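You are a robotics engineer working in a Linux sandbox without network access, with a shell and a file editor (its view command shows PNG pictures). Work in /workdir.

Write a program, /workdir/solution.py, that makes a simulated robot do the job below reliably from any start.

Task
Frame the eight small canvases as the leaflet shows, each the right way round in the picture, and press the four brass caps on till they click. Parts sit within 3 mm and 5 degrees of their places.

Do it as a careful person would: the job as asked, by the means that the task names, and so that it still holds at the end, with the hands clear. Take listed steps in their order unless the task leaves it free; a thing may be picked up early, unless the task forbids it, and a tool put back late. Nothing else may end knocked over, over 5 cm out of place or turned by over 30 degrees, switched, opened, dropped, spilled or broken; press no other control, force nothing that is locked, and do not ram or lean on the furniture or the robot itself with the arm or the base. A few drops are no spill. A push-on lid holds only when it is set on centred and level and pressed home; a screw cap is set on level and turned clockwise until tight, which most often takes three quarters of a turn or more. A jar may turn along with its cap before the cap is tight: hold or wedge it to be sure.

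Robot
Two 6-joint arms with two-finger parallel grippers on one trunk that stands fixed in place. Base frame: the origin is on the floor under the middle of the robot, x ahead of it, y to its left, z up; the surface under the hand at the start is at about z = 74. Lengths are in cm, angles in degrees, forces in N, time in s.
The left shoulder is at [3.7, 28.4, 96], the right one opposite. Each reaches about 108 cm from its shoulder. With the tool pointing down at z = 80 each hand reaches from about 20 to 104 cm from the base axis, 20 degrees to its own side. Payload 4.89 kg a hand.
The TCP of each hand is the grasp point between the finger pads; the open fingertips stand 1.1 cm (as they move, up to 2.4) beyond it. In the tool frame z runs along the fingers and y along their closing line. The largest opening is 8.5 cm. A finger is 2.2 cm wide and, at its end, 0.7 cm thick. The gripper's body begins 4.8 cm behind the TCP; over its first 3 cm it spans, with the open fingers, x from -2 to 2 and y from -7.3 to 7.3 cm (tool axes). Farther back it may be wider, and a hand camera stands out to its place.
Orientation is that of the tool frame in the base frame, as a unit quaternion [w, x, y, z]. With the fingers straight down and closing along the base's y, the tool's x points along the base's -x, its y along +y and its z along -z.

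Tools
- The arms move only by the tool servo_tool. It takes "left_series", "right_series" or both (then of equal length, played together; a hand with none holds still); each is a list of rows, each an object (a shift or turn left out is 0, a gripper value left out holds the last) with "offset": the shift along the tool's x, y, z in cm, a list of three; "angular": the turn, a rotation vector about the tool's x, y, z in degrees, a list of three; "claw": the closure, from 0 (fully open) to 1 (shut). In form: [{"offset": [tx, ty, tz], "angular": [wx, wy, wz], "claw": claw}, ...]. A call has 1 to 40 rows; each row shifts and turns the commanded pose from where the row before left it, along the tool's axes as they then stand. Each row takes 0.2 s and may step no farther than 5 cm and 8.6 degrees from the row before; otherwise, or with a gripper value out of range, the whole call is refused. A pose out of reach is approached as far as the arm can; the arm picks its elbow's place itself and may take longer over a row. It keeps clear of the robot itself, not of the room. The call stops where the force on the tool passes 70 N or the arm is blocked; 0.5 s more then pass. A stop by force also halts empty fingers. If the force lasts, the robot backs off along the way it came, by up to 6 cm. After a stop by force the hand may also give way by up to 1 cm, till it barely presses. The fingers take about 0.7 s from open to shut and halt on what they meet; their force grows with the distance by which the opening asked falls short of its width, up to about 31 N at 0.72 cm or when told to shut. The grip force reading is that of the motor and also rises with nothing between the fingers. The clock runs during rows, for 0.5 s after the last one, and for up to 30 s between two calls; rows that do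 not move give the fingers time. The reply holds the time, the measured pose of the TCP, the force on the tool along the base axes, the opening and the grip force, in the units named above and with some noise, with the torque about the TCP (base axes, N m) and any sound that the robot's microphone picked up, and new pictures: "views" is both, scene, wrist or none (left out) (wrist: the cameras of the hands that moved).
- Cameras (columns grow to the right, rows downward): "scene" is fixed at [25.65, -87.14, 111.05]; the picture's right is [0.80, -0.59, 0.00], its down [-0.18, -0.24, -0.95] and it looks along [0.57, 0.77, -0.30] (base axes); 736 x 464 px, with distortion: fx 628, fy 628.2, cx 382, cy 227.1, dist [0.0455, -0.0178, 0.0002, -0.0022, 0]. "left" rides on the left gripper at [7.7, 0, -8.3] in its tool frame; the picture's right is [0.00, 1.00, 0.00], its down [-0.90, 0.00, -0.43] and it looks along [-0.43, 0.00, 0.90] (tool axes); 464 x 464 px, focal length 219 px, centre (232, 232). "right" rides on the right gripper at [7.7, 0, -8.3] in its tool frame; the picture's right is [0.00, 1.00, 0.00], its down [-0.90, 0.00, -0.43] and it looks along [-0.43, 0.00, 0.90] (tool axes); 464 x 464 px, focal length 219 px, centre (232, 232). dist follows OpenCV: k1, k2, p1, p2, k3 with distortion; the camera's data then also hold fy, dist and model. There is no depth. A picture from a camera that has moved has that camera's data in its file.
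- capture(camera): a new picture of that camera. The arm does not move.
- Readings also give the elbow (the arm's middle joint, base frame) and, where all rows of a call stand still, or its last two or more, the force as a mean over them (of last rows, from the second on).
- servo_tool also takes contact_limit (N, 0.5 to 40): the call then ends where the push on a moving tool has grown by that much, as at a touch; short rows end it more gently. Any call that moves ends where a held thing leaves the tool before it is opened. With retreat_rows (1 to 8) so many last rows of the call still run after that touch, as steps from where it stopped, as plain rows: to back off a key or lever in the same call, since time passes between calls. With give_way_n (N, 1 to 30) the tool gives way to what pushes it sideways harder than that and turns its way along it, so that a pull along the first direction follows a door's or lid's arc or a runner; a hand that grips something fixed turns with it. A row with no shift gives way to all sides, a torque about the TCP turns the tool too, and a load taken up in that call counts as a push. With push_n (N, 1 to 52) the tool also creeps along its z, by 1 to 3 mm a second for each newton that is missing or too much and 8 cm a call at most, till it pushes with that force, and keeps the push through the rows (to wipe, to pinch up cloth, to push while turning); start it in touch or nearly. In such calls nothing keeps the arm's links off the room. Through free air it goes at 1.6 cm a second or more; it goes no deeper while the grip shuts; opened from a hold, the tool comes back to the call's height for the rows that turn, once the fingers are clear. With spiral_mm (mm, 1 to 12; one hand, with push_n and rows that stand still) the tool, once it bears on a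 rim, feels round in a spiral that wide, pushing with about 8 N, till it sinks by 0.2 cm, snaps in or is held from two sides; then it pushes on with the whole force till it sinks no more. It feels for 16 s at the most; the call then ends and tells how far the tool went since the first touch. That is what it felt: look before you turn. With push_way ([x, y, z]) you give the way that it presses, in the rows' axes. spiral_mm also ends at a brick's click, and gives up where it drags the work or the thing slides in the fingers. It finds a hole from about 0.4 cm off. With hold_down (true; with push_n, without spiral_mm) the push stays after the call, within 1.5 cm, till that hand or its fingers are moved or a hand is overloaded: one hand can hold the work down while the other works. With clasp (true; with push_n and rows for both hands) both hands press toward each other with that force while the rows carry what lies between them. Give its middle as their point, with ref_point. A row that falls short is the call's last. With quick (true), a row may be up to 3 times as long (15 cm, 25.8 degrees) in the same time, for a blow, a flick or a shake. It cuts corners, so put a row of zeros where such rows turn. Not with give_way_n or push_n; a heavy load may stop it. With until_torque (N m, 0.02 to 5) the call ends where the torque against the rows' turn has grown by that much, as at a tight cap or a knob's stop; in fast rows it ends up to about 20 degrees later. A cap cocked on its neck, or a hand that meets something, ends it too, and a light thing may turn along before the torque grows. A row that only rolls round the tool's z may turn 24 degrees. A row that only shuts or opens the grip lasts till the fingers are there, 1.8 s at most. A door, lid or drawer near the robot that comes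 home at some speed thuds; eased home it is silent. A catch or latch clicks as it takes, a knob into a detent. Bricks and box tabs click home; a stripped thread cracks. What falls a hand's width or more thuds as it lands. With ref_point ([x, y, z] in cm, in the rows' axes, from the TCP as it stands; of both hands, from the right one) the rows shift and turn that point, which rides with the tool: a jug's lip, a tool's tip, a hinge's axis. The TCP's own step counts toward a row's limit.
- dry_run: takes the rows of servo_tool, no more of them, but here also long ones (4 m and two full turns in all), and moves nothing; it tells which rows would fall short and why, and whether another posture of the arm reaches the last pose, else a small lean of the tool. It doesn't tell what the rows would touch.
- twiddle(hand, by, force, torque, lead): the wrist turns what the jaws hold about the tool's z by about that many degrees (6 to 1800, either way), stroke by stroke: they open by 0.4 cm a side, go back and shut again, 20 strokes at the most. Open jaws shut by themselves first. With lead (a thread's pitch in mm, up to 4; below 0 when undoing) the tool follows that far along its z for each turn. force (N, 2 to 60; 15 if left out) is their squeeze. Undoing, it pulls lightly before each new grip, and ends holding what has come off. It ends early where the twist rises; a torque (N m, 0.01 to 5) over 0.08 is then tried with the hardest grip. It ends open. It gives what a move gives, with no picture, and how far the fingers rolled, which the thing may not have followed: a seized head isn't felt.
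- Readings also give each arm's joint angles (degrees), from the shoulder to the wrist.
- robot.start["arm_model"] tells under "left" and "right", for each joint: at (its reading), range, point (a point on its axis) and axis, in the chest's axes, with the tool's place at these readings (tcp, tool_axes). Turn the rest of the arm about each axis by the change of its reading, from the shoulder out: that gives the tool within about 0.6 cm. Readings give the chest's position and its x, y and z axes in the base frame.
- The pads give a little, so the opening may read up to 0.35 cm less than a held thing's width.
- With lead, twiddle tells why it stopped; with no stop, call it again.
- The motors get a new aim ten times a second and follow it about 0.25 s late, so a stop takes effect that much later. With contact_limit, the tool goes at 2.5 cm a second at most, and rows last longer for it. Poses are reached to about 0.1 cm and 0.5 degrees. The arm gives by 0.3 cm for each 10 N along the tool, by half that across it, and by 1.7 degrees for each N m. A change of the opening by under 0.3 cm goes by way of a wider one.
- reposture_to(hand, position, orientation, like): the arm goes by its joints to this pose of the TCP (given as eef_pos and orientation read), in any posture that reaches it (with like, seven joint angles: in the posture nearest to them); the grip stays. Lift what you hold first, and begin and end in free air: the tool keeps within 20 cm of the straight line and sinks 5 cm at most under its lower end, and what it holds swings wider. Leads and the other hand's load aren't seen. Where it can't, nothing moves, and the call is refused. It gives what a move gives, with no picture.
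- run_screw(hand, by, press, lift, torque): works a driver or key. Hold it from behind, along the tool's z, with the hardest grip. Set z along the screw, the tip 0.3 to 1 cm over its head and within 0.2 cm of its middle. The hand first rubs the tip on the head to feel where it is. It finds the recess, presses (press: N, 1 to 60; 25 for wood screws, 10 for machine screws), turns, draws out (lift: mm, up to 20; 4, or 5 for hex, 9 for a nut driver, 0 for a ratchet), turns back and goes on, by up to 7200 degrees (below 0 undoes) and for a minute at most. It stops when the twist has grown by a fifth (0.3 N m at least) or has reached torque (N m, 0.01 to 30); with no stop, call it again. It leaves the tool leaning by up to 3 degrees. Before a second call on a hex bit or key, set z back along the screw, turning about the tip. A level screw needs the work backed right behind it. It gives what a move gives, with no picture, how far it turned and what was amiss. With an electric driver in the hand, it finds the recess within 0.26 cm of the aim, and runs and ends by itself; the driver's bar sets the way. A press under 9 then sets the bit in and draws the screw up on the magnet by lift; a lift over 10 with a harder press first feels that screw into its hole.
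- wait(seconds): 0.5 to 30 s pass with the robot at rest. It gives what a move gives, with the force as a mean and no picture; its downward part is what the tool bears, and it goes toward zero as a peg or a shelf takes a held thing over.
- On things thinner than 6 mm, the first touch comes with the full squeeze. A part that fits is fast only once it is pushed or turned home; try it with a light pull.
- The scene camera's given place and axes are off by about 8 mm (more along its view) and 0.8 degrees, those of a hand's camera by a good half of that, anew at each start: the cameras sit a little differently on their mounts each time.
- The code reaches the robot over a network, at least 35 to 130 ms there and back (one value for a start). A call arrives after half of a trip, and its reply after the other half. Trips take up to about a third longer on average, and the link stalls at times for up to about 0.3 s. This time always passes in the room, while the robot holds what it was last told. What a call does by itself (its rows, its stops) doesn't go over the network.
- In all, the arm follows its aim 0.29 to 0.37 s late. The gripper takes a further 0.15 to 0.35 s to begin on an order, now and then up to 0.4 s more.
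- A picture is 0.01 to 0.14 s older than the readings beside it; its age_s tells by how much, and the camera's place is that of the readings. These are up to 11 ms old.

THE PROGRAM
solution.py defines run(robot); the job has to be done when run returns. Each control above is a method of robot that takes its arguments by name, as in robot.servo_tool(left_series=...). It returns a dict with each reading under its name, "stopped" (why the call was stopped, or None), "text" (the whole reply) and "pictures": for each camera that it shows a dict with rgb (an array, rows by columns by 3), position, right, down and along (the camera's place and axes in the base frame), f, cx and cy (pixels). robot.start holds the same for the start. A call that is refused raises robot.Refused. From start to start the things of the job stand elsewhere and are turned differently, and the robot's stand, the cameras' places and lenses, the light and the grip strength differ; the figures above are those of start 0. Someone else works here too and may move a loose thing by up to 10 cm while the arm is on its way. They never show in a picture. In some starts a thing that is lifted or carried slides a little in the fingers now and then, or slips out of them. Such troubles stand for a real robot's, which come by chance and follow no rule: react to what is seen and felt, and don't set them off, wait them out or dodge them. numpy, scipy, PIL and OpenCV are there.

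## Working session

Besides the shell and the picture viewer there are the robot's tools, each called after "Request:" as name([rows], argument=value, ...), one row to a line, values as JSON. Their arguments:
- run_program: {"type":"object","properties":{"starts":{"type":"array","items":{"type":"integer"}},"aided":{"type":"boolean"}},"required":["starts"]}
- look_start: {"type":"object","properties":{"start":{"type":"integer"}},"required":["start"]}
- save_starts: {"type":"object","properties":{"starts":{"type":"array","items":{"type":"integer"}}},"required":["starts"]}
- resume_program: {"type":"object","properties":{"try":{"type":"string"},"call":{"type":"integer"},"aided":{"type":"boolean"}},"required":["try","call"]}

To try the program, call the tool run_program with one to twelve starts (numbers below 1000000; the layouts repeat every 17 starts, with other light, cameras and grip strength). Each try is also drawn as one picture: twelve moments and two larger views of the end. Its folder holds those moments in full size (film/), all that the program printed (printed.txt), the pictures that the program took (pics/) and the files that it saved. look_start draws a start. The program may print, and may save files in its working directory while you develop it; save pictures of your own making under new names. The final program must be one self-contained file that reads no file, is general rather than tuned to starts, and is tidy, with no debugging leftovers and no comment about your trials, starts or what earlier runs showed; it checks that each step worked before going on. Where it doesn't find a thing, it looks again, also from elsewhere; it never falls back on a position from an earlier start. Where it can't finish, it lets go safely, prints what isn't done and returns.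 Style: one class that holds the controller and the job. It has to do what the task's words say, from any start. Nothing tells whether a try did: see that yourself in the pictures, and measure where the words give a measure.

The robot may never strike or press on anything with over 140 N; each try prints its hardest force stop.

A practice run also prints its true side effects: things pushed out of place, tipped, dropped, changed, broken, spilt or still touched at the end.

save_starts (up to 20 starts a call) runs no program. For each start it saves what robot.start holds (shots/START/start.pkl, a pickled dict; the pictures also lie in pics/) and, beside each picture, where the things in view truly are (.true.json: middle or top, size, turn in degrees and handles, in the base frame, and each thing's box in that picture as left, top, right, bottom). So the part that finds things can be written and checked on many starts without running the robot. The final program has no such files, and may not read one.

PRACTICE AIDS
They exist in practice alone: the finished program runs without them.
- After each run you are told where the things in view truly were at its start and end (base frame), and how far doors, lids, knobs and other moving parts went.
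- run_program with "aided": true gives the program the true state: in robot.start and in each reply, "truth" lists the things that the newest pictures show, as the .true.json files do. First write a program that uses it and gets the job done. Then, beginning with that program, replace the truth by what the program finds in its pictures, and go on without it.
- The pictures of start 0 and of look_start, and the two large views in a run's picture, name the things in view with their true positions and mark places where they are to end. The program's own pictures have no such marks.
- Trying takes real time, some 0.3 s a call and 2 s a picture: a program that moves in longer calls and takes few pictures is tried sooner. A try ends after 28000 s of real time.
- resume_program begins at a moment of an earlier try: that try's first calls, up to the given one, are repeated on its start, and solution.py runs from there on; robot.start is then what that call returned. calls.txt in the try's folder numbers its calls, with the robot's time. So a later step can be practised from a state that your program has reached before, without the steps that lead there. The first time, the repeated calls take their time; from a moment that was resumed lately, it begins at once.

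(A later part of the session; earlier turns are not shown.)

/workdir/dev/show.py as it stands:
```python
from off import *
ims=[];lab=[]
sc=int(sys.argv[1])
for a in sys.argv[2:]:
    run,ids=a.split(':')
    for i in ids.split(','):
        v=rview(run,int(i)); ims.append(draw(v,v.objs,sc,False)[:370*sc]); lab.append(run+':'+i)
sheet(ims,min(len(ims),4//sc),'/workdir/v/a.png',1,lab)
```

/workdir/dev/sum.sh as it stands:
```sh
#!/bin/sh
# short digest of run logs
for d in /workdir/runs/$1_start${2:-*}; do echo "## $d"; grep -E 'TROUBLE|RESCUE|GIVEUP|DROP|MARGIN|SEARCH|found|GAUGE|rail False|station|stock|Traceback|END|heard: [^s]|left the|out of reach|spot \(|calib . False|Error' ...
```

Request:
run_program(starts=[28,29,30,31], aided=true)

```text
start 28: the program ran to its end; ended at 1934 s after 810 calls; force stops 0; side effects: none; picture: runs/026_start28/film.png
truly, at the start (base frame, cm): backing board middle [83.8, 7.0, 76.2], turned -88.0 degrees; blue mini canvas middle [89.2, 50.2, 74.8], turned -34.0 degrees; yellow mini canvas middle [70.1, 29.1, 74.8], turned 95.0 degrees; orange mini canvas middle [91.1, 38.2, 74.8], turned -54.0 degrees; purple mini canvas middle [81.8, 28.3, 74.8], turned 98.0 degrees; teal mini canvas middle [94.6, 28.8, 74.8], turned -107.0 degrees; green mini canvas middle [75.4, 46.3, 74.8], turned -76.0 degrees; brown mini canvas middle [67.0, 36.5, 74.8], turned 88.0 degrees; red mini canvas middle [79.2, 37.4, 74.8], turned -71.0 degrees; long frame rail middle [84.7, -15.4, 75.2], turned 5.0 degrees; long frame rail middle [80.7, -21.2, 75.2], turned -4.0 degrees; short frame rail middle [102.6, -40.9, 75.2], turned 3.0 degrees; short frame rail middle [78.0, -45.6, 75.2], turned -19.0 degrees; corner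 cap middle [104.2, -24.5, 74.8], turned -81.0 degrees; corner cap middle [83.3, -27.8, 74.8], turned -11.0 degrees; corner cap middle [89.9, -29.8, 74.8], turned -59.0 degrees
truly, at the end (base frame, cm): backing board middle [75.5, 2.4, 76.2], turned -89.0 degrees; blue mini canvas middle [79.8, 12.1, 75.9], turned -89.0 degrees; yellow mini canvas middle [80.0, 5.6, 75.9], turned -89.0 degrees; orange mini canvas middle [80.0, -0.7, 75.9], turned -89.0 degrees; purple mini canvas middle [80.2, -7.1, 75.9], turned -89.0 degrees; teal mini canvas middle [70.8, 11.9, 75.9], turned -89.0 degrees; green mini canvas middle [71.1, 5.4, 75.9], turned -89.0 degrees; brown mini canvas middle [71.2, -1.0, 75.9], turned -89.0 degrees; red mini canvas middle [71.4, -7.4, 75.9], turned -89.0 degrees; long frame rail middle [64.9, 2.1, 76.3], turned 91.0 degrees; long frame rail middle [86.1, 2.6, 76.3], turned 91.0 degrees; short frame rail middle [75.1, 16.8, 76.3], turned 1.0 degrees; short frame rail middle [75.8, -12.2, 76.3], turned 1.0 degrees; corner cap middle [65.3, -12.4, 78.4], turned -77.0 degrees; corner cap middle [68.5, 14.8, 77.4], turned -12.0 degrees; corner cap middle [74.5, 9.5, 77.7], turned -31.0 degrees
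long rail: test drop
long rail: test drop
short rail: test drop
short rail: it would not go home
short rail: test drop
short rail: the fingers did not close on it
cap: test drop
cap: no grip reaches it where it fell
cap: test drop
cap: no grip reaches it where it fell
cap: test drop
cap: no grip reaches it where it fell
cap: no grip reaches it where it fell
cap: test drop
cap: test drop
cap: test drop
cap: it is nowhere to be seen
cap: it is nowhere to be seen
cap: test drop
cap: no grip reaches it where it fell
cap: no grip reaches it where it fell
The picture is framed and all four caps clicked.

start 29: the program ran to its end; ended at 735 s after 293 calls; force stops 0; side effects: none; picture: runs/026_start29/film.png
truly, at the start (base frame, cm): backing board middle [86.0, 3.3, 76.2], turned 95.0 degrees; blue mini canvas middle [77.2, 47.4, 74.8], turned -18.0 degrees; yellow mini canvas middle [68.9, 25.2, 74.8], turned 95.0 degrees; orange mini canvas middle [90.5, 43.0, 74.8], turned 82.0 degrees; purple mini canvas middle [79.4, 26.7, 74.8], turned -110.0 degrees; teal mini canvas middle [98.1, 25.8, 74.8], turned -77.0 degrees; green mini canvas middle [80.3, 61.4, 74.8], turned -25.0 degrees; brown mini canvas middle [67.2, 34.5, 74.8], turned 88.0 degrees; red mini canvas middle [78.4, 37.4, 74.8], turned -109.0 degrees; long frame rail middle [80.5, -16.8, 75.2], turned -3.0 degrees; long frame rail middle [78.6, -22.5, 75.2], turned -5.0 degrees; short frame rail middle [78.1, -29.4, 75.2], turned 3.0 degrees; short frame rail middle [73.8, -44.5, 75.2], turned 113.0 degrees; corner cap middle [98.1, -25.3, 74.8], turned 92.0 degrees; corner cap middle [103.2, -26.9, 74.8], turned -166.0 degrees; corner cap middle [97.8, -35.3, 74.8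], turned 24.0 degrees
truly, at the end (base frame, cm): backing board middle [75.7, 3.0, 76.2], turned 90.0 degrees; blue mini canvas middle [80.2, 12.6, 75.9], turned -90.0 degrees; yellow mini canvas middle [80.2, 6.1, 75.9], turned -90.0 degrees; orange mini canvas middle [80.2, -0.3, 75.9], turned -90.0 degrees; purple mini canvas middle [80.1, -6.6, 75.9], turned -91.0 degrees; teal mini canvas middle [71.3, 12.7, 75.9], turned -90.0 degrees; green mini canvas middle [71.2, 6.1, 75.9], turned -90.0 degrees; brown mini canvas middle [71.2, -0.3, 75.9], turned -90.0 degrees; red mini canvas middle [71.2, -6.7, 75.9], turned -90.0 degrees; long frame rail middle [87.0, -17.9, 75.0], turned 0.0 degrees; long frame rail middle [65.1, 2.9, 76.3], turned 90.0 degrees; short frame rail middle [78.1, -29.4, 75.2], turned 3.0 degrees; short frame rail middle [73.8, -44.5, 75.2], turned 113.0 degrees; corner cap middle [98.1, -25.3, 74.8], turned 92.0 degrees; corner cap middle [103.2, -26.9, 74.8], turned -166.0 degrees; corner cap middle [97.8, -35.3, 74.8], turned 24.0 degrees
long rail: test drop
long rail: test drop
long rail: there is no room to set it upright
long rail: there is no room to set it upright
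long rail: there is no room to set it upright
long rail: there is no room to set it upright
long rail: there is no room to set it upright
Not fitted: long rail, short rail, short rail, cap, cap, cap, cap

start 30: the program ran to its end; ended at 1371 s after 604 calls; force stops 0; side effects: none; picture: runs/026_start30/film.png
truly, at the start (base frame, cm): backing board middle [86.3, 7.4, 76.2], turned -93.0 degrees; blue mini canvas middle [82.6, 51.6, 74.8], turned -9.0 degrees; yellow mini canvas middle [68.9, 29.8, 74.8], turned -123.0 degrees; orange mini canvas middle [95.8, 42.2, 74.8], turned 99.0 degrees; purple mini canvas middle [82.5, 29.0, 74.8], turned 79.0 degrees; teal mini canvas middle [100.9, 29.7, 74.8], turned -63.0 degrees; green mini canvas middle [71.8, 51.5, 74.8], turned -160.0 degrees; brown mini canvas middle [69.5, 40.6, 74.8], turned -73.0 degrees; red mini canvas middle [81.8, 41.0, 74.8], turned -57.0 degrees; long frame rail middle [78.7, -13.4, 75.2], turned 0.0 degrees; long frame rail middle [81.4, -18.4, 75.2], turned -3.0 degrees; short frame rail middle [75.6, -26.5, 75.2], turned -13.0 degrees; short frame rail middle [72.3, -38.3, 75.2], turned -23.0 degrees; corner cap middle [92.0, -24.1, 74.8], turned -103.0 degrees; corner cap middle [89.8, -39.9, 74.8], turned -160.0 degrees; corner cap middle [94.1, -31.4, 74.8], turned 27.0 degrees
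truly, at the end (base frame, cm): backing board middle [77.0, 12.7, 76.2], turned -91.0 degrees; blue mini canvas middle [81.7, 22.1, 75.9], turned -91.0 degrees; yellow mini canvas middle [81.4, 15.7, 75.9], turned -91.0 degrees; orange mini canvas middle [81.3, 9.3, 75.9], turned -91.0 degrees; purple mini canvas middle [81.1, 2.9, 75.9], turned -91.0 degrees; teal mini canvas middle [72.7, 22.3, 75.9], turned -91.0 degrees; green mini canvas middle [72.5, 15.9, 75.9], turned -91.0 degrees; brown mini canvas middle [72.5, 9.6, 75.9], turned -91.0 degrees; red mini canvas middle [72.3, 3.2, 75.9], turned -91.0 degrees; long frame rail middle [66.4, 12.9, 76.3], turned 89.0 degrees; long frame rail middle [87.5, 12.4, 76.3], turned -92.0 degrees; short frame rail middle [76.6, -1.8, 76.3], turned -1.0 degrees; short frame rail middle [77.2, 27.1, 76.3], turned -1.0 degrees; corner cap middle [73.2, 1.8, 77.5], turned -71.0 degrees; corner cap middle [66.1, -1.5, 78.4], turned -150.0 degrees; corner cap middle [77.2, 23.5, 77.1], turned 77.0 degrees
long rail: test drop
long rail: test drop
short rail: test drop
short rail: test drop
cap: test drop
cap: test drop
cap: test drop
cap: test drop
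cap: no grip reaches it where it fell
cap: no grip reaches it where it fell
cap: test drop
cap: no grip reaches it where it fell
cap: no grip reaches it where it fell
cap: test drop
cap: no grip reaches it where it fell
cap: no grip reaches it
The picture is framed and all four caps clicked.

start 31: the program ran to its end; ended at 1637 s after 706 calls; force stops 0; side effects: none; picture: runs/026_start31/film.png
truly, at the start (base frame, cm): backing board middle [82.5, -5.9, 76.2], turned -104.0 degrees; blue mini canvas middle [77.3, 41.7, 74.8], turned -14.0 degrees; yellow mini canvas middle [70.0, 16.5, 74.8], turned 86.0 degrees; orange mini canvas middle [97.2, 35.1, 74.8], turned 159.0 degrees; purple mini canvas middle [80.1, 18.1, 74.8], turned 95.0 degrees; teal mini canvas middle [92.4, 20.5, 74.8], turned -110.0 degrees; green mini canvas middle [67.3, 42.6, 74.8], turned 67.0 degrees; brown mini canvas middle [69.0, 28.6, 74.8], turned -155.0 degrees; red mini canvas middle [82.2, 30.1, 74.8], turned -62.0 degrees; long frame rail middle [87.0, -27.8, 75.2], turned 0.0 degrees; long frame rail middle [79.7, -31.8, 75.2], turned -1.0 degrees; short frame rail middle [75.4, -39.5, 75.2], turned 5.0 degrees; short frame rail middle [81.9, -51.3, 75.2], turned -168.0 degrees; corner cap middle [90.4, -37.7, 74.8], turned -86.0 degrees; corner cap middle [94.9, -41.2, 74.8], turned -88.0 degrees; corner cap middle [108.7, -35.2, 74.8], turned 122.0 degrees
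truly, at the end (base frame, cm): backing board middle [77.4, -4.1, 76.2], turned -90.0 degrees; blue mini canvas middle [81.8, 5.4, 75.9], turned -90.0 degrees; yellow mini canvas middle [81.8, -1.0, 75.9], turned -90.0 degrees; orange mini canvas middle [81.8, -7.4, 75.9], turned -90.0 degrees; purple mini canvas middle [81.8, -13.8, 75.9], turned -90.0 degrees; teal mini canvas middle [72.9, 5.5, 75.9], turned -89.0 degrees; green mini canvas middle [73.0, -0.8, 75.9], turned -90.0 degrees; brown mini canvas middle [73.0, -7.3, 75.9], turned -91.0 degrees; red mini canvas middle [73.0, -13.8, 75.9], turned -90.0 degrees; long frame rail middle [87.9, -4.2, 76.3], turned 90.0 degrees; long frame rail middle [66.8, -4.2, 76.3], turned -90.0 degrees; short frame rail middle [77.4, -18.6, 76.3], turned 0.0 degrees; short frame rail middle [77.4, 10.4, 76.3], turned -180.0 degrees; corner cap middle [66.9, -18.6, 78.4], turned -78.0 degrees; corner cap middle [66.9, 10.3, 78.4], turned -24.0 degrees; corner cap middle [75.3, -4.1, 77.1], turned -145.0 degrees
blue: it slipped out of the fingers
green: it slipped out of the fingers
long rail: test drop
long rail: it slipped out of the fingers
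long rail: it slipped out of the fingers
short rail: test drop
short rail: test drop
cap: test drop
cap: it is nowhere to be seen
cap: no grip reaches it where it fell
cap: test drop
cap: the fingers met something
cap: test drop
cap: the fingers met something
cap: test drop
cap: the fingers did not close on it
cap: the fingers did not close on it
cap: test drop
cap: test drop
cap: it slipped out of the fingers
The picture is framed and all four caps clicked.
```

```bash
cd /workdir; sh dev/sum.sh 026 29 150; sh dev/sum.sh 026 28 150 | grep -v GAUGE
```

```text
## /workdir/runs/026_start29
 118 #46 stock; standing 296 missing []
 118 #46 station (92.48 1.42 y-86.81) -> (76.48 3.42 y-90.81)
 165 #53 station (76.65 3.49 y-90.60) -> (75.65 3.49 y-90.60)
 180 #60 station (75.68 3.63 y-90.84) -> (75.68 3.63 y-90.84)
 333 #138   GAUGE [0 -.02 -.54 -.12 0 0] (71.01 -5.96 76.24 y-90.73 t0.1) TRUE [71.0, -6.0] z76.2 y-91.0 t0
 462 #205 DROP long rail (7.30 -5.85 5.37 y-6.43)
 465 #207 TROUBLE RuntimeError('test drop')
 468 #209 SEARCH long rail (69.82 -4.28 y-96.70) TRUE [68.9, -4.3] z76.7 y82.0 t0
 474 #212 found long rail roll 0 (68.87 -4.34 76.88 y-97.61 t0.5) TRUE [68.9, -4.3] z76.7 y82.0 t0
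 506 #213 RESCUE long rail right cost -10.4 (68.87 -4.34 76.88 y-97.61 t0.5) TRUE [68.9, -4.3] z76.7 y82.0 t0
 526 #224 SEARCH long rail (84.00 -21.00 y180.00) TRUE [84.0, -21.0] z74.0 y0.0 t0
 532 #227 found long rail roll 0 (83.81 -21.01 y-0.05) TRUE [84.0, -21.0] z74.0 y0.0 t0
 578 #236   GAUGE [0 -.01 -.07 0 .77 -.09] (68.60 3.07 79.07 y90.25 t0.9) TRUE [68.6, 3.1] z79.0 y90.0 t0
 614 #258 DROP long rail (3.68 10.56 5.21 y-11.50 t1.4)
 617 #260 TROUBLE RuntimeError('test drop')
 620 #262 SEARCH long rail (86.12 -0.76 y-101.65) TRUE [88.3, -2.4] z73.9 y66.0 t98
 626 #265 found long rail roll 90 (88.28 -2.44 74.82 y66.10 t3.8) TRUE [88.3, -2.4] z73.9 y66.0 t98
 632 #266 RESCUE long rail right cost -6.8 (88.28 -2.44 74.82 y66.10 t3.8) TRUE [88.3, -2.4] z73.9 y66.0 t98
 644 #272   GAUGE [0 -.03 .29 0 0 .09] (86.89 -17.98 75.72 y0.14 t0.3) TRUE [86.9, -18.0] z75.4 y0.0 t91
 651 #277 SEARCH long rail (87.00 -18.00 y0.00) TRUE [87.0, -17.9] z74.0 y0.0 t90
 656 #280 found long rail roll 90 (86.93 -17.95 y0.11) TRUE [87.0, -17.9] z74.0 y0.0 t90
 656 #280 TROUBLE RuntimeError('there is no room to set it upright')
 656 #280 SEARCH long rail (86.93 -17.95 y0.11) TRUE [87.0, -17.9] z74.0 y0.0 t90
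 668 #283 found long rail roll 90 (86.92 -17.94 y0.13) TRUE [87.0, -17.9] z74.0 y0.0 t90
 668 #283 TROUBLE RuntimeError('there is no room to set it upright')
 668 #283 SEARCH long rail (86.92 -17.94 y0.13) TRUE [87.0, -17.9] z74.0 y0.0 t90
 679 #286 found long rail roll 90 (86.96 -17.95 y0.12) TRUE [87.0, -17.9] z74.0 y0.0 t90
 679 #286 TROUBLE RuntimeError('there is no room to set it upright')
 679 #286 SEARCH long rail (86.96 -17.95 y0.12) TRUE [87.0, -17.9] z74.0 y0.0 t90
 715 #289 found long rail roll 90 (86.95 -17.96 y0.15) TRUE [87.0, -17.9] z74.0 y0.0 t90
 715 #289 TROUBLE RuntimeError('there is no room to set it upright')
 715 #289 SEARCH long rail (86.95 -17.96 y0.15) TRUE [87.0, -17.9] z74.0 y0.0 t90
 726 #292 found long rail roll 90 (86.95 -17.95 y0.10) TRUE [87.0, -17.9] z74.0 y0.0 t90
 726 #292 TROUBLE RuntimeError('there is no room to set it upright')
 735 #293 END real 1241s cpu 360s
## /workdir/runs/026_start28
  72 #27 stock; standing 361 missing []
  72 #27 station (83.76 6.98 y-87.45) -> (75.76 4.98 y-87.45)
 123 #34 station (75.75 5.19 y-87.15) -> (75.75 3.19 y-87.15)
 139 #41 station (75.66 3.37 y-87.27) -> (75.66 3.37 y-87.27)
 410 #176 DROP long rail (5.04 -3.95 5.03 y158.08 t0.2)
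 413 #178 TROUBLE RuntimeError('test drop')
 416 #180 SEARCH long rail (72.06 -2.54 y70.48) TRUE [72.4, -2.9] z76.7 y71.0 t0
 422 #183 found long rail roll 0 (72.43 -2.88 76.72 y71.08) TRUE [72.4, -2.9] z76.7 y71.0 t0
 454 #184 RESCUE long rail right cost -10.4 (72.43 -2.88 76.72 y71.08) TRUE [72.4, -2.9] z76.7 y71.0 t0
 475 #195 SEARCH long rail (84.00 -36.00 y0.00) TRUE [84.2, -36.0] z74.0 y0.0 t0
 481 #198 found long rail roll 180 (83.42 -36.02 y-0.20) TRUE [84.2, -36.0] z74.0 y0.0 t0
 481 #198 plan long rail (83.42 -36.02 y-0.20) right tipping place None spot (81.00 -54.00 y180.00) 2.6s
 488 #199 SEARCH long rail (83.42 -36.02 y-0.20) TRUE [84.2, -36.0] z74.0 y0.0 t0
 494 #202 found long rail roll 0 (84.20 -36.01 y-0.22) TRUE [84.2, -36.0] z74.0 y0.0 t0
 502 #204 SEARCH long rail (84.22 -36.06 y-0.27) TRUE [93.0, -36.2] z74.0 y0.0 t0
 509 #208 found long rail roll 0 (93.01 -36.20 y-0.17) TRUE [93.0, -36.2] z74.0 y0.0 t0
 564 #238 DROP long rail (11.72 7.20 5.42 y-1.45 t0.2)
 568 #240 TROUBLE RuntimeError('test drop')
 570 #242 SEARCH long rail (83.37 -8.81 y-89.16) TRUE [83.6, -10.0] z74.0 y89.0 t10
 577 #245 found long rail roll 0 (83.63 -9.77 76.53 y88.94 t9.6) TRUE [83.6, -10.0] z74.0 y89.0 t10
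 583 #246 RESCUE long rail right cost -9.4 (83.63 -9.77 76.53 y88.94 t9.6) TRUE [83.6, -10.0] z74.0 y89.0 t10
 604 #257 SEARCH long rail (81.00 -21.00 y0.00) TRUE [80.9, -21.1] z74.0 y0.0 t0
 610 #260 found long rail roll 0 (80.86 -21.06 y-0.07) TRUE [80.9, -21.1] z74.0 y0.0 t0
 665 #277   rail False 3.32:0.05/-0.9 3.30:0.15/1.4 3.23:-0.07/1.2 2.77:-0.01/-0.6 2.76:-0.01/-1.0
 704 #300 DROP short rail (11.22 0.03 5.07 y-111.62)
 708 #302 TROUBLE RuntimeError('test drop')
 710 #304 SEARCH short rail (76.27 -8.63 y160.49) TRUE [75.1, -12.2] z73.6 y-30.0 t17
 716 #307 found short rail roll 0 (74.87 -12.05 75.95 y149.67 t11.0) TRUE [75.1, -12.2] z73.6 y-30.0 t17
 728 #309 RESCUE short rail left cost -9.0 (74.87 -12.05 75.95 y149.67 t11.0) TRUE [75.1, -12.2] z73.6 y-30.0 t17
 748 #320 SEARCH short rail (78.00 -21.00 y180.00) TRUE [77.9, -21.0] z74.0 y0.0 t0
 758 #324 found short rail roll 0 (77.89 -21.02 y-0.08) TRUE [77.9, -21.0] z74.0 y0.0 t0
 790 #345   rail False 2.35:-0.00/-0.6 2.14:0.00/-0.4 2.07:0.18/1.3 2.05:0.23/4.8
 799 #352   rail False 2.40:0.26/2.7
 808 #359   rail False 2.29:0.02/-0.7 2.13:0.13/1.2 2.08:0.20/2.1
 816 #366   rail False 2.36:0.01/-0.8 2.11:0.04/-1.1 2.04:0.20/2.8
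 826 #373   rail False 2.26:0.01/-0.3 2.11:0.06/0.1 2.05:0.24/2.8
 827 #374 TROUBLE RuntimeError('it would not go home')
 840 #382 SEARCH short rail (78.00 -21.00 y0.00) TRUE [78.0, -20.9] z74.0 y0.0 t0
 846 #385 found short rail roll 0 (77.95 -20.95 y-0.00) TRUE [78.0, -20.9] z74.0 y0.0 t0
 866 #394 DROP short rail (5.82 0.32 5.25 y93.00 t0.6)
 869 #396 TROUBLE RuntimeError('test drop')
 872 #398 SEARCH short rail (76.40 -3.11 y5.07) TRUE [76.0, -3.3] z76.3 y-1.0 t14
 878 #401 found short rail roll 180 (65.90 -0.66 77.05 y92.04 t0.2) TRUE [76.0, -3.3] z76.3 y-1.0 t14
 898 #403 RESCUE short rail left cost -10.4 (65.90 -0.66 77.05 y92.04 t0.2) TRUE [76.0, -3.3] z76.3 y-1.0 t14
 904 #406 TROUBLE RuntimeError('the fingers did not close on it')
 906 #408 SEARCH short rail (65.90 -0.66 77.05 y92.04 t0.2) TRUE [76.0, -3.4] z76.3 y-1.0 t14
 912 #411 found short rail roll 0 (76.01 -3.34 76.72 y-0.54 t0.9) TRUE [76.0, -3.4] z76.3 y-1.0 t14
 930 #413 RESCUE short rail right cost -10.4 (76.01 -3.34 76.72 y-0.54 t0.9) TRUE [76.0, -3.4] z76.3 y-1.0 t14
 950 #424 SEARCH short rail (78.00 -36.00 y-30.00) TRUE [77.9, -35.9] z74.0 y-30.0 t0
 956 #427 found short rail roll 0 (77.84 -35.86 y150.14) TRUE [77.9, -35.9] z74.0 y-30.0 t0
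1004 #463   rail False 2.30:0.00/-0.6 2.18:0.02/-0.8 1.90:-0.00/-0.7 1.87:-0.00/-1.7 1.80:-0.05/0.5 1.34:-0.02/0.3 1.24:-0.20/2.2 1.27:-0.12/0.1 1.20:
1093 #522 DROP cap (-0.18 -3.43 6.14 y105.05 t0.3)
1097 #524 TROUBLE RuntimeError('test drop')
1100 #526 SEARCH cap (71.97 2.47 y16.44) TRUE [72.4, 3.5] z76.7 y-8.0 t0
1105 #529 found cap roll 90 (78.27 7.30 75.19 y0.43) TRUE [72.4, 3.5] z76.7 y-8.0 t0
1105 #529 TROUBLE RuntimeError('no grip reaches it where it fell')
1105 #529 SEARCH cap (78.27 7.30 75.19 y0.43) TRUE [72.4, 3.5] z76.7 y-8.0 t0
1123 #532 found cap roll 0 (72.45 3.55 76.63 y-3.78) TRUE [72.4, 3.5] z76.7 y-8.0 t0
1139 #533 RESCUE cap right cost -10.4 (72.45 3.55 76.63 y-3.78) TRUE [72.4, 3.5] z76.7 y-8.0 t0
1158 #544 SEARCH cap (72.00 -21.00 y-20.00) TRUE [71.9, -21.0] z74.0 y-25.0 t0
1164 #547 found cap roll 0 (71.85 -21.02 y-5.14) TRUE [71.9, -21.0] z74.0 y-25.0 t0
1183 #555 DROP cap (10.66 0.45 5.89 y95.01 t0.3)
1186 #557 TROUBLE RuntimeError('test drop')
1188 #559 SEARCH cap (76.16 -8.21 y6.19) TRUE [76.5, -8.4] z76.7 y-56.0 t0
1194 #562 found cap roll 90 (83.13 7.60 75.23 y90.25) TRUE [76.5, -8.4] z76.7 y-56.0 t0
1194 #562 TROUBLE RuntimeError('no grip reaches it where it fell')
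1194 #562 SEARCH cap (83.13 7.60 75.23 y90.25) TRUE [76.5, -8.4] z76.7 y-56.0 t0
1212 #565 found cap roll 0 (76.46 -8.44 76.67 y0.36) TRUE [76.5, -8.4] z76.7 y-56.0 t0
1220 #566 RESCUE cap right cost -10.4 (76.46 -8.44 76.67 y0.36) TRUE [76.5, -8.4] z76.7 y-56.0 t0
1238 #577 SEARCH cap (81.00 -21.00 y-10.00) TRUE [81.2, -21.0] z74.0 y-66.0 t0
1244 #580 found cap roll 0 (81.19 -21.03 y-3.65) TRUE [81.2, -21.0] z74.0 y-66.0 t0
1263 #588 DROP cap (-10.43 0.59 5.96 y100.10 t0.2)
1266 #590 TROUBLE RuntimeError('test drop')
1268 #592 SEARCH cap (75.97 12.92 y11.41) TRUE [76.0, 13.7] z76.7 y-79.0 t0
1322 #610 found cap roll 90 (78.48 3.81 75.28 y-177.94) TRUE [76.0, 13.7] z76.7 y-79.0 t0
1322 #610 TROUBLE RuntimeError('no grip reaches it where it fell')
1322 #610 SEARCH cap (78.48 3.81 75.28 y-177.94) TRUE [76.0, 13.7] z76.7 y-79.0 t0
1343 #613 found cap roll 0 (82.81 7.41 75.81 y1.72) TRUE [76.0, 13.7] z76.7 y-79.0 t0
1343 #613 TROUBLE RuntimeError('no grip reaches it where it fell')
1343 #613 GIVEUP cap
1379 #621 DROP cap (-6.01 -0.63 5.72 y104.68 t0.2)
1382 #623 TROUBLE RuntimeError('test drop')
1385 #625 SEARCH cap (74.78 8.37 y15.89) TRUE [76.0, 13.7] z76.7 y-78.0 t0
1436 #643 found cap roll 90 (76.13 13.56 76.49 y-13.17) TRUE [76.0, 13.7] z76.7 y-78.0 t0
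1455 #645 RESCUE cap left cost -7.2 (76.13 13.56 76.49 y-13.17) TRUE [76.0, 13.7] z76.7 y-78.0 t0
1476 #656 SEARCH cap (75.00 24.00 y60.00) TRUE [74.9, 24.0] z74.0 y-5.0 t0
1482 #659 found cap roll 0 (74.96 24.00 y4.24) TRUE [74.9, 24.0] z74.0 y-5.0 t0
1500 #667 DROP cap (-8.09 -9.45 5.64 y85.34 t0.3)
1503 #669 TROUBLE RuntimeError('test drop')
1506 #671 SEARCH cap (65.95 10.15 y-3.19) TRUE [70.6, 10.3] z76.4 y-94.0 t90
1511 #674 found cap roll 90 (70.57 10.34 76.67 y-95.12) TRUE [70.6, 10.3] z76.4 y-94.0 t90
1521 #676 RESCUE cap right cost -10.4 (70.57 10.34 76.67 y-95.12) TRUE [70.6, 10.3] z76.4 y-94.0 t90
1542 #687 SEARCH cap (90.00 -18.00 y-120.00) TRUE [90.3, -17.7] z73.8 y-116.0 t90
1548 #690 found cap roll 90 (90.30 -17.72 y-115.59) TRUE [90.3, -17.7] z73.8 y-116.0 t90
1548 #690 plan cap (90.30 -17.72 y-115.59) right tipping place None spot (87.00 -42.00 y180.00) 2.8s
1578 #703 SEARCH cap (87.00 -42.00 y180.00) TRUE [86.9, -42.8] z74.0 y-105.0 t0
1588 #707 found cap roll 0 (86.89 -42.78 y-1.10) TRUE [86.9, -42.8] z74.0 y-105.0 t0
1636 #730 DROP cap (-12.64 -5.96 5.95 y109.69 t0.3)
1640 #732 TROUBLE RuntimeError('test drop')
1643 #734 SEARCH cap (69.26 14.87 y21.22) TRUE [68.5, 14.8] z76.4 y-12.0 t12
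1712 #755 TROUBLE RuntimeError('it is nowhere to be seen')
1712 #755 SEARCH cap (69.26 14.87 y21.22) TRUE [68.5, 14.8] z76.4 y-12.0 t12
1791 #776 TROUBLE RuntimeError('it is nowhere to be seen')
1791 #776 GIVEUP cap
1821 #784 DROP cap (-6.65 0.51 5.99 y115.11 t0.2)
1824 #786 TROUBLE RuntimeError('test drop')
1827 #788 SEARCH cap (75.89 9.09 y26.37) TRUE [74.5, 9.5] z76.6 y-31.0 t17
1832 #791 found cap roll 90 (77.93 7.38 75.36 y-83.12) TRUE [74.5, 9.5] z76.6 y-31.0 t17
1832 #791 TROUBLE RuntimeError('no grip reaches it where it fell')
1832 #791 SEARCH cap (77.93 7.38 75.36 y-83.12) TRUE [74.5, 9.5] z76.6 y-31.0 t17
1904 #809 found cap roll 90 (78.25 7.33 75.25 y-1.05) TRUE [74.5, 9.5] z76.6 y-31.0 t17
1904 #809 TROUBLE RuntimeError('no grip reaches it where it fell')
1904 #809 GIVEUP cap
1934 #810 END real 2962s cpu 581s
```

```bash
cd /workdir; cat dev/t_tb.py dev/t_br.py dev/off.py dev/show.py | head -120; sh dev/sum.sh 026 30 130 | grep -v GAUGE | grep -A200 'DROP cap' | head -70
```

```text
from t_br import *
import src
def laststate(run):
    ns=sorted(int(p.split('_')[-1][:-4]) for p in glob.glob('/workdir/runs/%s/state_*.pkl'%run.replace('s','_start')))
    return state(run,ns[-1])
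def at(run,i,f0):
    v=rview(run,i); f=Framer.__new__(Framer); f.table=v.table; f.parts=v.all[1:]
    for p in f.parts:
        if p.kind=='canvas': p.faces=[q for q in f0.parts if q.name==p.name][0].faces
    f.board=new_board(v.all[0].pose,[p for p in f.parts if p.place is not None]); return f,v
if __name__=='__main__':
  sup=[]
  for run in sys.argv[1:]:
    f0=laststate(run); n=0; T=0; errs=[]
    for fn in sorted(glob.glob('/workdir/runs/%s/views/*.pkl'%run.replace('s','_start')))[24:125]:
        i=int(fn[-7:-4]); f,v=at(run,i,f0)
        tr=[t for t in v.truth or [] if 'board' in t['name']]
        if not tr or not f.board.faces: continue
        c=np.array(tr[0]['centre'][:2]); e0=np.linalg.norm(f.board.pose[:2,3]-c)
        pa=fit_model(f.board,f.board.pose,[v],f.others(f.board),8*STEADY,(12,6,3,2),brush_terms)
        t=time.time(); r=f.track_board(v); T+=time.time()-t; n+=1
        e1=np.linalg.norm(f.board.pose[:2,3]-c)
        if e0<.5 and pa.seen>20: sup.append(pa.support)
        if (not r and e0<1) or (r and e1>.25): print('  ',run,i,r,'err %.2f -> %.2f'%(e0,e1),'brush %.2f n%d'%(pa.support,pa.seen),len(f.board.faces))
        if r and e1<1: errs.append(e1)
    print(run,n,'%.2fs'%(T/n),'rms %.3f'%np.sqrt(np.mean(np.square(errs))),flush=True)
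  print(np.sort(sup)[:12].round(2),len(sup))
from off import *
def P(T): return '(%.2f %.2f %.2f y%.2f t%.1f)'%(*T[:3,3],yaw_of(T),tilt_of(T))
import glob
def state(run,n): 
    f=Framer.__new__(Framer); vars(f).update(pickle.load(open('/workdir/runs/%s/state_%d.pkl'%(run.replace('s','_start'),n),'rb')))
    for t in [f.board]+f.parts:
        if not hasattr(t,'faces'): t.faces=[(np.eye(4),t.face)] if getattr(t,'face',None) is not None else []
    return f
if __name__=='__main__':
  run='016s4'
  ns=sorted(int(p.split('_')[-1][:-4]) for p in glob.glob('/workdir/runs/016_start4/state_*.pkl')); print(ns)
  calls=[rview(run,i).call for i in range(30,62)]; print(list(zip(range(30,62),calls)))
  for n in ns:
    f=state(run,n)
    for p in f.parts[:8]:
        if p.troubles==1 and p.place is None:
            ids=[i for i,c in zip(range(30,62),calls) if c>n][:3]; V=[rview(run,i) for i in ids]
            x,y=p.pose[:2,3]; t=time.time()
            G=f.guesses(p,V,((x-16,x+16),(y-16,y+16)),LEVELS); print(p.name,ids,[P(g) for g in G[:3]],time.time()-t)
            for g in [p.pose]+G[:5]:
                r=fit_model(p,g,V,[],FALLEN['canvas'],(12,10,6,3,2),brush_terms); print('   ',P(r.pose),round(r.support,2),r.seen)
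            print([ (t['centre'],t['yaw']) for t in V[0].truth if p.name in t['name']])
import os; os.environ['OMP_NUM_THREADS']='1'; os.environ['OPENBLAS_NUM_THREADS']='1'
import sys,pickle,time; sys.path.insert(0,'/workdir')
from src import *
from sheet import sheet
np.set_printoptions(precision=3,suppress=True,linewidth=170)
NOM=np.array([[0,1,0],[-.9023,0,-.4311],[-.4311,0,.9023]]).T
STARTS=[0,1,3,4,5,7,8,9,10,11,14,15]
def white_of(ims):
    px=np.concatenate([i[:250:4,::4].reshape(-1,3) for i in ims]).astype(float)
    b=px.min(1); m=b>0.75*np.percentile(b,95)
    return np.median(px[m],0)
def mkview(s,white,mount=np.eye(4),mode='tcp'):
    C=np.array([s['right'],s['down'],s['along']]).T; u,_,vt=np.linalg.svd(C); C=u@vt
    p=np.array(s['position'])
    if mode=='tcp': p=s['tcp']+C@NOM.T@np.array([7.7,0,-8.3])
    if mode=='tool': C=s['R']@NOM; p=s['tcp']+s['R']@np.array([7.7,0,-8.3])
    v=SimpleNamespace(hand=s['cam'],image=(s['rgb']/white).astype(np.float32),given=framed(p,C),focal=s['f'],centre=np.array([s['cx'],s['cy']])-.5,gap=s['gap'],tool=framed(s['tcp'],s['R']),truth=s['truth'],rgb=s['rgb'],table=np.array([(0,0,-99.)]))
    v.pose=v.given@mount; v.clear=clear_of_hand(v); return v
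def load(st,mode='tcp'):
    S=pickle.load(open(f'/workdir/runs/008_start{st}/shots.pkl','rb')); V={}
    for h in SIDES:
        s=[x for x in S if x['cam']==h][:14]; w=white_of([x['rgb'] for x in s[:4]])
        V[h]=[mkview(x,w,mode=mode) for x in s]
    T={}
    for x in S:
        for t in x['truth'] or []: T[(t['name'],tuple(t['centre']))]=t
    return V,list(T.values())
def tpose(t): return flat(t['centre'][0],t['centre'][1],t['foot_top_z'][0],t['yaw'])
def draw(v,things,sc=1,mask=True):
    im=np.clip(v.image*215,0,255).astype(np.uint8)[...,::-1].copy()
    if mask: im[v.clear<.5,:2]//=2
    im=cv2.resize(im,None,fx=sc,fy=sc,interpolation=cv2.INTER_CUBIC)
    for t in things:
        P,px,n,st=outline(v,t,[o for o in things if o is not t])
        if not len(P): continue
        o,s=edge_offsets(v,px,n,st,2)
        for p,oo,ss in zip(px,o,s):
            x,y=np.round((p+.5)*sc-.5).astype(int); cv2.circle(im,(x,y),0 if sc<2 else 1,(0,255,0) if abs(oo)<1 and ss>.05 else (255,0,255),-1)
    return im

def calload(st):
    V,T=load(st); M,B=pickle.load(open('/workdir/dev/cal.pkl','rb'))[st]
    for h in SIDES:
        for v in V[h]: v.pose=v.given@M[h]
    b=new_board(); b.pose=B
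    return V,T,b
def thing_of(t):
    n=t['name']
    o=new_canvas(n.split()[0]) if 'canvas' in n else new_rail(n.split()[0]+' rail') if 'rail' in n else new_cap() if 'cap' in n else new_board()
    o.pose=tpose(t)
    if 'rail' in n and t['size'][0]<5: o.pose=o.pose@flat(yaw=90)
    return o
def table_of(run):
    return pickle.load(open('/workdir/runs/%s/stock.pkl'%run.replace('s','_start'),'rb'))['table']
def rview(run,i):
    import glob
    d=pickle.load(open(glob.glob('/workdir/runs/%s/views/%03d.pkl'%(run.replace('s','_start') if 's' in run else run+'*',i))[0],'rb')); v=SimpleNamespace(**d)
    v.image=np.float32(v.rgb/v.white); v.clear=clear_of_hand(v); v.table=getattr(v,'table',None) if hasattr(v,'table') else table_of(run); v.objs=[]; v.hp=None
    for k,(n,p,pl) in enumerate(v.things):
        o=new_board() if n=='board' else new_cap() if n=='cap' else new_rail(n) if 'rail' in n else new_canvas(n)
        o.pose=p; o.place=pl
        if getattr(v,'rolls',None) and v.rolls[k]: turn_over(o,v.rolls[k])
        if v.held and v.held[0]==k-1:
            v.hp=o; o.pose=v.tool@v.held[1]
            o.faces=v.held[2] if isinstance(v.held[2],list) else [(np.eye(4),v.held[2])] if v.held[2] is not None else []
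        if p is not None: v.objs.append(o)
    v.all=v.objs; v.objs=[new_board(v.all[0].pose,[o for o in v.all if o.place is not None])]+[o for o in v.all[1:] if o.place is None] if v.all else []
    return v
def u8(im): return np.clip(im[...,::-1]*215,0,255).astype(np.uint8)
from off import *
ims=[];lab=[]
 846 #405 DROP cap (-4.25 -2.72 6.11 y115.33 t0.3)
 849 #407 TROUBLE RuntimeError('test drop')
 852 #409 SEARCH cap (72.76 9.35 y26.14) TRUE [70.2, 8.9] z76.7 y-129.0 t0
 857 #412 found cap roll 0 (70.25 8.96 76.69 y-4.40) TRUE [70.2, 8.9] z76.7 y-129.0 t0
 863 #413 RESCUE cap right cost -10.4 (70.25 8.96 76.69 y-4.40) TRUE [70.2, 8.9] z76.7 y-129.0 t0
 881 #424 SEARCH cap (69.00 -18.00 y-25.00) TRUE [68.9, -18.2] z74.0 y-149.0 t0
 886 #427 found cap roll 0 (68.92 -18.12 y-5.99) TRUE [68.9, -18.2] z74.0 y-149.0 t0
 903 #435 DROP cap (7.96 -6.40 5.93 y89.88 t0.4)
 906 #437 TROUBLE RuntimeError('test drop')
 908 #439 SEARCH cap (69.27 -2.77 y0.63) TRUE [70.0, -3.3] z76.7 y-152.0 t0
 913 #442 found cap roll 90 (69.98 -3.09 76.35 y-142.71) TRUE [70.0, -3.3] z76.7 y-152.0 t0
 936 #444 RESCUE cap left cost -7.2 (69.98 -3.09 76.35 y-142.71) TRUE [70.0, -3.3] z76.7 y-152.0 t0
 955 #455 SEARCH cap (69.00 -18.00 y-150.00) TRUE [69.1, -18.0] z74.0 y-159.0 t0
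 965 #459 found cap roll 0 (69.14 -17.97 y12.53) TRUE [69.1, -18.0] z74.0 y-159.0 t0
1015 #482 DROP cap (-8.15 4.08 5.56 y130.09 t0.3)
1018 #484 TROUBLE RuntimeError('test drop')
1021 #486 SEARCH cap (79.61 13.45 y40.88) TRUE [79.6, 12.7] z76.7 y63.0 t0
1025 #489 found cap roll 0 (79.61 12.71 76.71 y-0.04) TRUE [79.6, 12.7] z76.7 y63.0 t0
1037 #491 RESCUE cap left cost -10.4 (79.61 12.71 76.71 y-0.04) TRUE [79.6, 12.7] z76.7 y63.0 t0
1054 #502 SEARCH cap (81.00 27.00 y10.00) TRUE [81.0, 26.9] z74.0 y73.0 t0
1059 #505 found cap roll 0 (81.03 26.95 y4.30) TRUE [81.0, 26.9] z74.0 y73.0 t0
1077 #513 DROP cap (-12.15 -0.40 5.94 y85.07 t0.1)
1080 #515 TROUBLE RuntimeError('test drop')
1082 #517 SEARCH cap (75.09 17.26 y-4.24) TRUE [75.4, 16.2] z75.8 y79.0 t50
1087 #520 found cap roll 90 (82.86 10.07 75.45 y-68.98) TRUE [75.4, 16.2] z75.8 y79.0 t50
1087 #520 TROUBLE RuntimeError('no grip reaches it where it fell')
1087 #520 SEARCH cap (82.86 10.07 75.45 y-68.98) TRUE [75.4, 16.2] z75.8 y79.0 t50
1112 #523 found cap roll 90 (75.28 16.07 75.33 y167.87) TRUE [75.4, 16.2] z75.8 y79.0 t50
1112 #523 TROUBLE RuntimeError('no grip reaches it where it fell')
1112 #523 GIVEUP cap
1143 #532 DROP cap (12.98 -3.38 5.99 y160.19 t0.2)
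1147 #534 TROUBLE RuntimeError('test drop')
1150 #536 SEARCH cap (72.38 -7.81 y70.75) TRUE [65.2, -9.5] z77.5 y-148.0 t0
1204 #555 found cap roll 0 (83.06 6.69 75.43 y-0.08) TRUE [75.4, 16.2] z75.8 y79.0 t50
1204 #555 TROUBLE RuntimeError('no grip reaches it where it fell')
1204 #555 SEARCH cap (83.06 6.69 75.43 y-0.08) TRUE [75.4, 16.2] z75.8 y79.0 t50
1224 #558 found cap roll 0 (82.97 6.81 75.66 y3.87) TRUE [75.4, 16.2] z75.8 y79.0 t50
1224 #558 TROUBLE RuntimeError('no grip reaches it where it fell')
1224 #558 GIVEUP cap
1262 #567 DROP cap (11.69 -3.70 5.71 y129.70 t0.2)
1265 #569 TROUBLE RuntimeError('test drop')
1268 #571 SEARCH cap (72.04 -6.52 y40.24) TRUE [72.1, -5.9] z76.7 y-69.0 t0
1273 #574 found cap roll 90 (78.13 6.36 75.46 y-2.21) TRUE [75.4, 16.2] z75.8 y79.0 t50
1273 #574 TROUBLE RuntimeError('no grip reaches it where it fell')
1273 #574 SEARCH cap (78.13 6.36 75.46 y-2.21) TRUE [75.4, 16.2] z75.8 y79.0 t50
1298 #577 found cap roll 90 (73.08 -7.24 y-64.36) TRUE [72.1, -5.9] z76.7 y-69.0 t0
1298 #577 station (75.64 5.20 y-89.43) -> (77.64 13.20 y-89.43)
1316 #584 station (75.81 5.99 y-89.59) -> (76.81 11.99 y-89.59)
1331 #591 station (75.97 6.98 y-89.93) -> (76.97 12.98 y-89.93)
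1348 #598 plan cap (73.08 -7.24 y-64.36) right tipping place None spot (69.00 -9.00 y-150.00) 2.7s
1354 #599 SEARCH cap (73.08 -7.24 y-64.36) TRUE [66.1, -1.5] z77.5 y-150.0 t0
1360 #603 found cap roll 0 (74.88 0.02 74.73 y-0.35) TRUE [73.2, 1.8] z76.7 y-71.0 t0
1360 #603 TROUBLE RuntimeError('no grip reaches it')
1360 #603 GIVEUP cap
1371 #604 END real 2177s cpu 407s
```

```bash
cd /workdir; sh dev/sum.sh 026 31 130 | grep -v GAUGE | grep -A200 'DROP long' | head -100
```

```text
 480 #214 DROP long rail (10.94 -6.81 5.27 y-159.51)
 484 #216 TROUBLE RuntimeError('test drop')
 486 #218 SEARCH long rail (69.92 -17.12 y111.49) TRUE [69.1, -18.5] z76.3 y115.0 t2
 494 #221 found long rail roll 0 (69.11 -18.38 76.65 y115.35 t1.4) TRUE [69.1, -18.5] z76.3 y115.0 t2
 526 #222 RESCUE long rail right cost -9.4 (69.11 -18.38 76.65 y115.35 t1.4) TRUE [69.1, -18.5] z76.3 y115.0 t2
 545 #233 SEARCH long rail (84.00 -33.00 y180.00) TRUE [84.1, -33.1] z74.0 y-180.0 t0
 550 #236 found long rail roll 0 (83.98 -33.07 y0.26) TRUE [84.1, -33.1] z74.0 y-180.0 t0
 605 #270   servo raised it slipped out of the fingers stopped in row 4 (right hand): the held thing left the tool; the commanded 
 605 #270   servo left -0.04 F [0 .30 -.20] T [.03 .05 -.03] gap 0.0 stopped in row 4 (right hand): the held thing left the tool; 
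 605 #270 TROUBLE RuntimeError('it slipped out of the fingers')
 608 #272 SEARCH long rail (87.05 -27.69 y0.41) TRUE [87.0, -27.5] z74.0 y0.0 t0
 613 #275 found long rail roll 0 (86.91 -27.52 y0.33) TRUE [87.0, -27.5] z74.0 y0.0 t0
 628 #282 TROUBLE RuntimeError('it slipped out of the fingers')
 630 #284 SEARCH long rail (86.99 -27.39 y0.29) TRUE [86.9, -27.3] z74.0 y0.0 t0
 636 #287 found long rail roll 0 (86.81 -27.26 y0.52) TRUE [86.9, -27.3] z74.0 y0.0 t0
 692 #320 DROP short rail (2.07 -0.27 5.15 y83.73 t0.1)
 696 #322 TROUBLE RuntimeError('test drop')
 698 #324 SEARCH short rail (76.27 -8.17 y-5.27) TRUE [76.2, -8.1] z76.6 y-5.0 t3
 704 #327 found short rail roll 0 (76.15 -8.10 77.11 y174.86 t3.1) TRUE [76.2, -8.1] z76.6 y-5.0 t3
 736 #328 RESCUE short rail right cost -10.4 (76.15 -8.10 77.11 y174.86 t3.1) TRUE [76.2, -8.1] z76.6 y-5.0 t3
 756 #339 SEARCH short rail (81.00 -30.00 y180.00) TRUE [80.9, -29.9] z74.0 y0.0 t0
 761 #342 found short rail roll 0 (80.94 -29.93 y-0.13) TRUE [80.9, -29.9] z74.0 y0.0 t0
 820 #382 DROP short rail (18.03 2.45 5.04 y85.37 t0.2)
 823 #384 TROUBLE RuntimeError('test drop')
 825 #386 SEARCH short rail (79.14 -24.05 y-3.74) TRUE [78.5, -23.6] z74.0 y177.0 t0
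 830 #389 found short rail roll 0 (78.48 -23.60 y176.97) TRUE [78.5, -23.6] z74.0 y177.0 t0
 830 #389 station (76.41 -6.01 y-89.27) -> (77.41 -4.01 y-89.27)
 850 #396 station (76.59 -5.75 y-89.41) -> (77.59 -3.75 y-89.41)
 865 #403 station (77.38 -4.15 y-89.86) -> (77.38 -4.15 y-89.86)
 925 #443 DROP cap (-3.25 1.58 6.03 y130.20 t0.1)
 928 #445 TROUBLE RuntimeError('test drop')
 930 #447 SEARCH cap (78.95 -0.83 y40.39) TRUE [78.5, -0.1] z76.7 y-40.0 t0
1000 #468 TROUBLE RuntimeError('it is nowhere to be seen')
1000 #468 SEARCH cap (78.95 -0.83 y40.39) TRUE [78.5, -0.1] z76.7 y-40.0 t0
1019 #471 found cap roll 90 (85.04 -2.70 75.21 y179.66) TRUE [78.5, -0.1] z76.7 y-40.0 t0
1019 #471 TROUBLE RuntimeError('no grip reaches it where it fell')
1019 #471 GIVEUP cap
1060 #479 DROP cap (-5.73 -1.64 5.57 y124.78 t0.2)
1063 #481 TROUBLE RuntimeError('test drop')
1066 #483 SEARCH cap (75.77 1.71 y34.61) TRUE [75.9, 2.3] z75.7 y-36.0 t48
1071 #486 found cap roll 90 (75.96 1.98 76.19 y-0.17) TRUE [75.9, 2.3] z75.7 y-36.0 t48
1093 #487 RESCUE cap right cost -4.0 (75.96 1.98 76.19 y-0.17) TRUE [75.9, 2.3] z75.7 y-36.0 t48
1096 #489 TROUBLE RuntimeError('the fingers met something')
1098 #491 SEARCH cap (75.96 1.98 76.19 y-0.17) TRUE [75.9, 2.3] z75.7 y-36.0 t48
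1103 #494 found cap roll 0 (76.00 2.30 76.16 y3.57) TRUE [75.9, 2.3] z75.7 y-36.0 t48
1131 #496 RESCUE cap left cost -4.0 (76.00 2.30 76.16 y3.57) TRUE [75.9, 2.3] z75.7 y-36.0 t48
1149 #507 SEARCH cap (75.00 18.00 y15.00) TRUE [75.2, 17.3] z74.0 y-34.0 t0
1155 #510 found cap roll 0 (75.15 17.33 y6.37) TRUE [75.2, 17.3] z74.0 y-34.0 t0
1179 #519 DROP cap (-1.37 2.14 6.09 y124.66 t0.3)
1182 #521 TROUBLE RuntimeError('test drop')
1184 #523 SEARCH cap (79.55 -2.80 y34.77) TRUE [78.8, -0.5] z76.7 y-39.0 t0
1190 #526 found cap roll 0 (78.81 -0.46 76.68 y-5.51) TRUE [78.8, -0.5] z76.7 y-39.0 t0
1204 #527 RESCUE cap right cost -10.4 (78.81 -0.46 76.68 y-5.51) TRUE [78.8, -0.5] z76.7 y-39.0 t0
1207 #529 TROUBLE RuntimeError('the fingers met something')
1210 #531 SEARCH cap (78.81 -0.46 76.68 y-5.51) TRUE [78.8, -0.5] z76.7 y-39.0 t0
1215 #534 found cap roll 0 (78.81 -0.45 76.68 y3.41) TRUE [78.8, -0.5] z76.7 y-39.0 t0
1234 #536 RESCUE cap left cost -10.4 (78.81 -0.45 76.68 y3.41) TRUE [78.8, -0.5] z76.7 y-39.0 t0
1252 #547 SEARCH cap (84.00 18.00 y15.00) TRUE [84.0, 17.9] z74.0 y-29.0 t0
1257 #550 found cap roll 0 (84.06 17.94 y-6.53) TRUE [84.0, 17.9] z74.0 y-29.0 t0
1283 #559 DROP cap (-1.41 -2.18 5.98 y-170.14 t0.2)
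1286 #561 TROUBLE RuntimeError('test drop')
1289 #563 SEARCH cap (75.26 -2.74 y99.61) TRUE [75.3, -4.1] z75.7 y-145.0 t47
1363 #585 found cap roll 90 (75.22 17.50 74.86 y177.62) TRUE [75.2, 17.3] z74.0 y-34.0 t0
1373 #586 RESCUE cap left cost 0.6 (75.22 17.50 74.86 y177.62) TRUE [75.2, 17.3] z74.0 y-34.0 t0
1378 #589 TROUBLE RuntimeError('the fingers did not close on it')
1381 #591 SEARCH cap (75.22 17.50 74.86 y177.62) TRUE [75.2, 17.3] z74.0 y-34.0 t0
1388 #594 found cap roll 90 (75.36 17.69 76.85 y170.62) TRUE [75.2, 17.3] z74.0 y-34.0 t0
1398 #595 RESCUE cap left cost -10.4 (75.36 17.69 76.85 y170.62) TRUE [75.2, 17.3] z74.0 y-34.0 t0
1402 #598 TROUBLE RuntimeError('the fingers did not close on it')
1404 #600 GIVEUP cap
1419 #608 DROP cap (-2.35 -4.71 6.02 y89.97 t0.2)
1422 #610 TROUBLE RuntimeError('test drop')
1424 #612 SEARCH cap (72.72 -1.83 y0.05) TRUE [71.8, -3.0] z76.7 y-29.0 t0
1430 #615 found cap roll 0 (71.79 -3.00 76.67 y-3.52) TRUE [71.8, -3.0] z76.7 y-29.0 t0
1450 #617 RESCUE cap right cost -10.4 (71.79 -3.00 76.67 y-3.52) TRUE [71.8, -3.0] z76.7 y-29.0 t0
1468 #628 SEARCH cap (69.00 18.00 y10.00) TRUE [69.0, 18.0] z74.0 y-16.0 t0
1478 #632 found cap roll 0 (69.03 18.00 y-3.56) TRUE [69.0, 18.0] z74.0 y-16.0 t0
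1522 #655 DROP cap (-11.06 -4.75 5.90 y55.14)
1525 #657 TROUBLE RuntimeError('test drop')
1527 #659 SEARCH cap (72.71 6.92 y-34.80) TRUE [72.0, 7.0] z76.7 y-48.0 t0
1532 #662 found cap roll 0 (72.04 6.98 76.63 y-2.16) TRUE [72.0, 7.0] z76.7 y-48.0 t0
1547 #664 RESCUE cap right cost -10.4 (72.04 6.98 76.63 y-2.16) TRUE [72.0, 7.0] z76.7 y-48.0 t0
1564 #675 SEARCH cap (69.00 18.00 y5.00) TRUE [68.9, 18.0] z74.0 y-41.0 t0
1576 #679 found cap roll 0 (68.94 18.02 y-1.93) TRUE [68.9, 18.0] z74.0 y-41.0 t0
1591 #685 TROUBLE RuntimeError('it slipped out of the fingers')
1593 #687 SEARCH cap (68.96 18.05 y-1.83) TRUE [69.0, 18.0] z74.0 y-48.0 t0
1598 #690 found cap roll 0 (68.99 17.95 y0.04) TRUE [69.0, 18.0] z74.0 y-48.0 t0
1637 #706 END real 2506s cpu 472s
```

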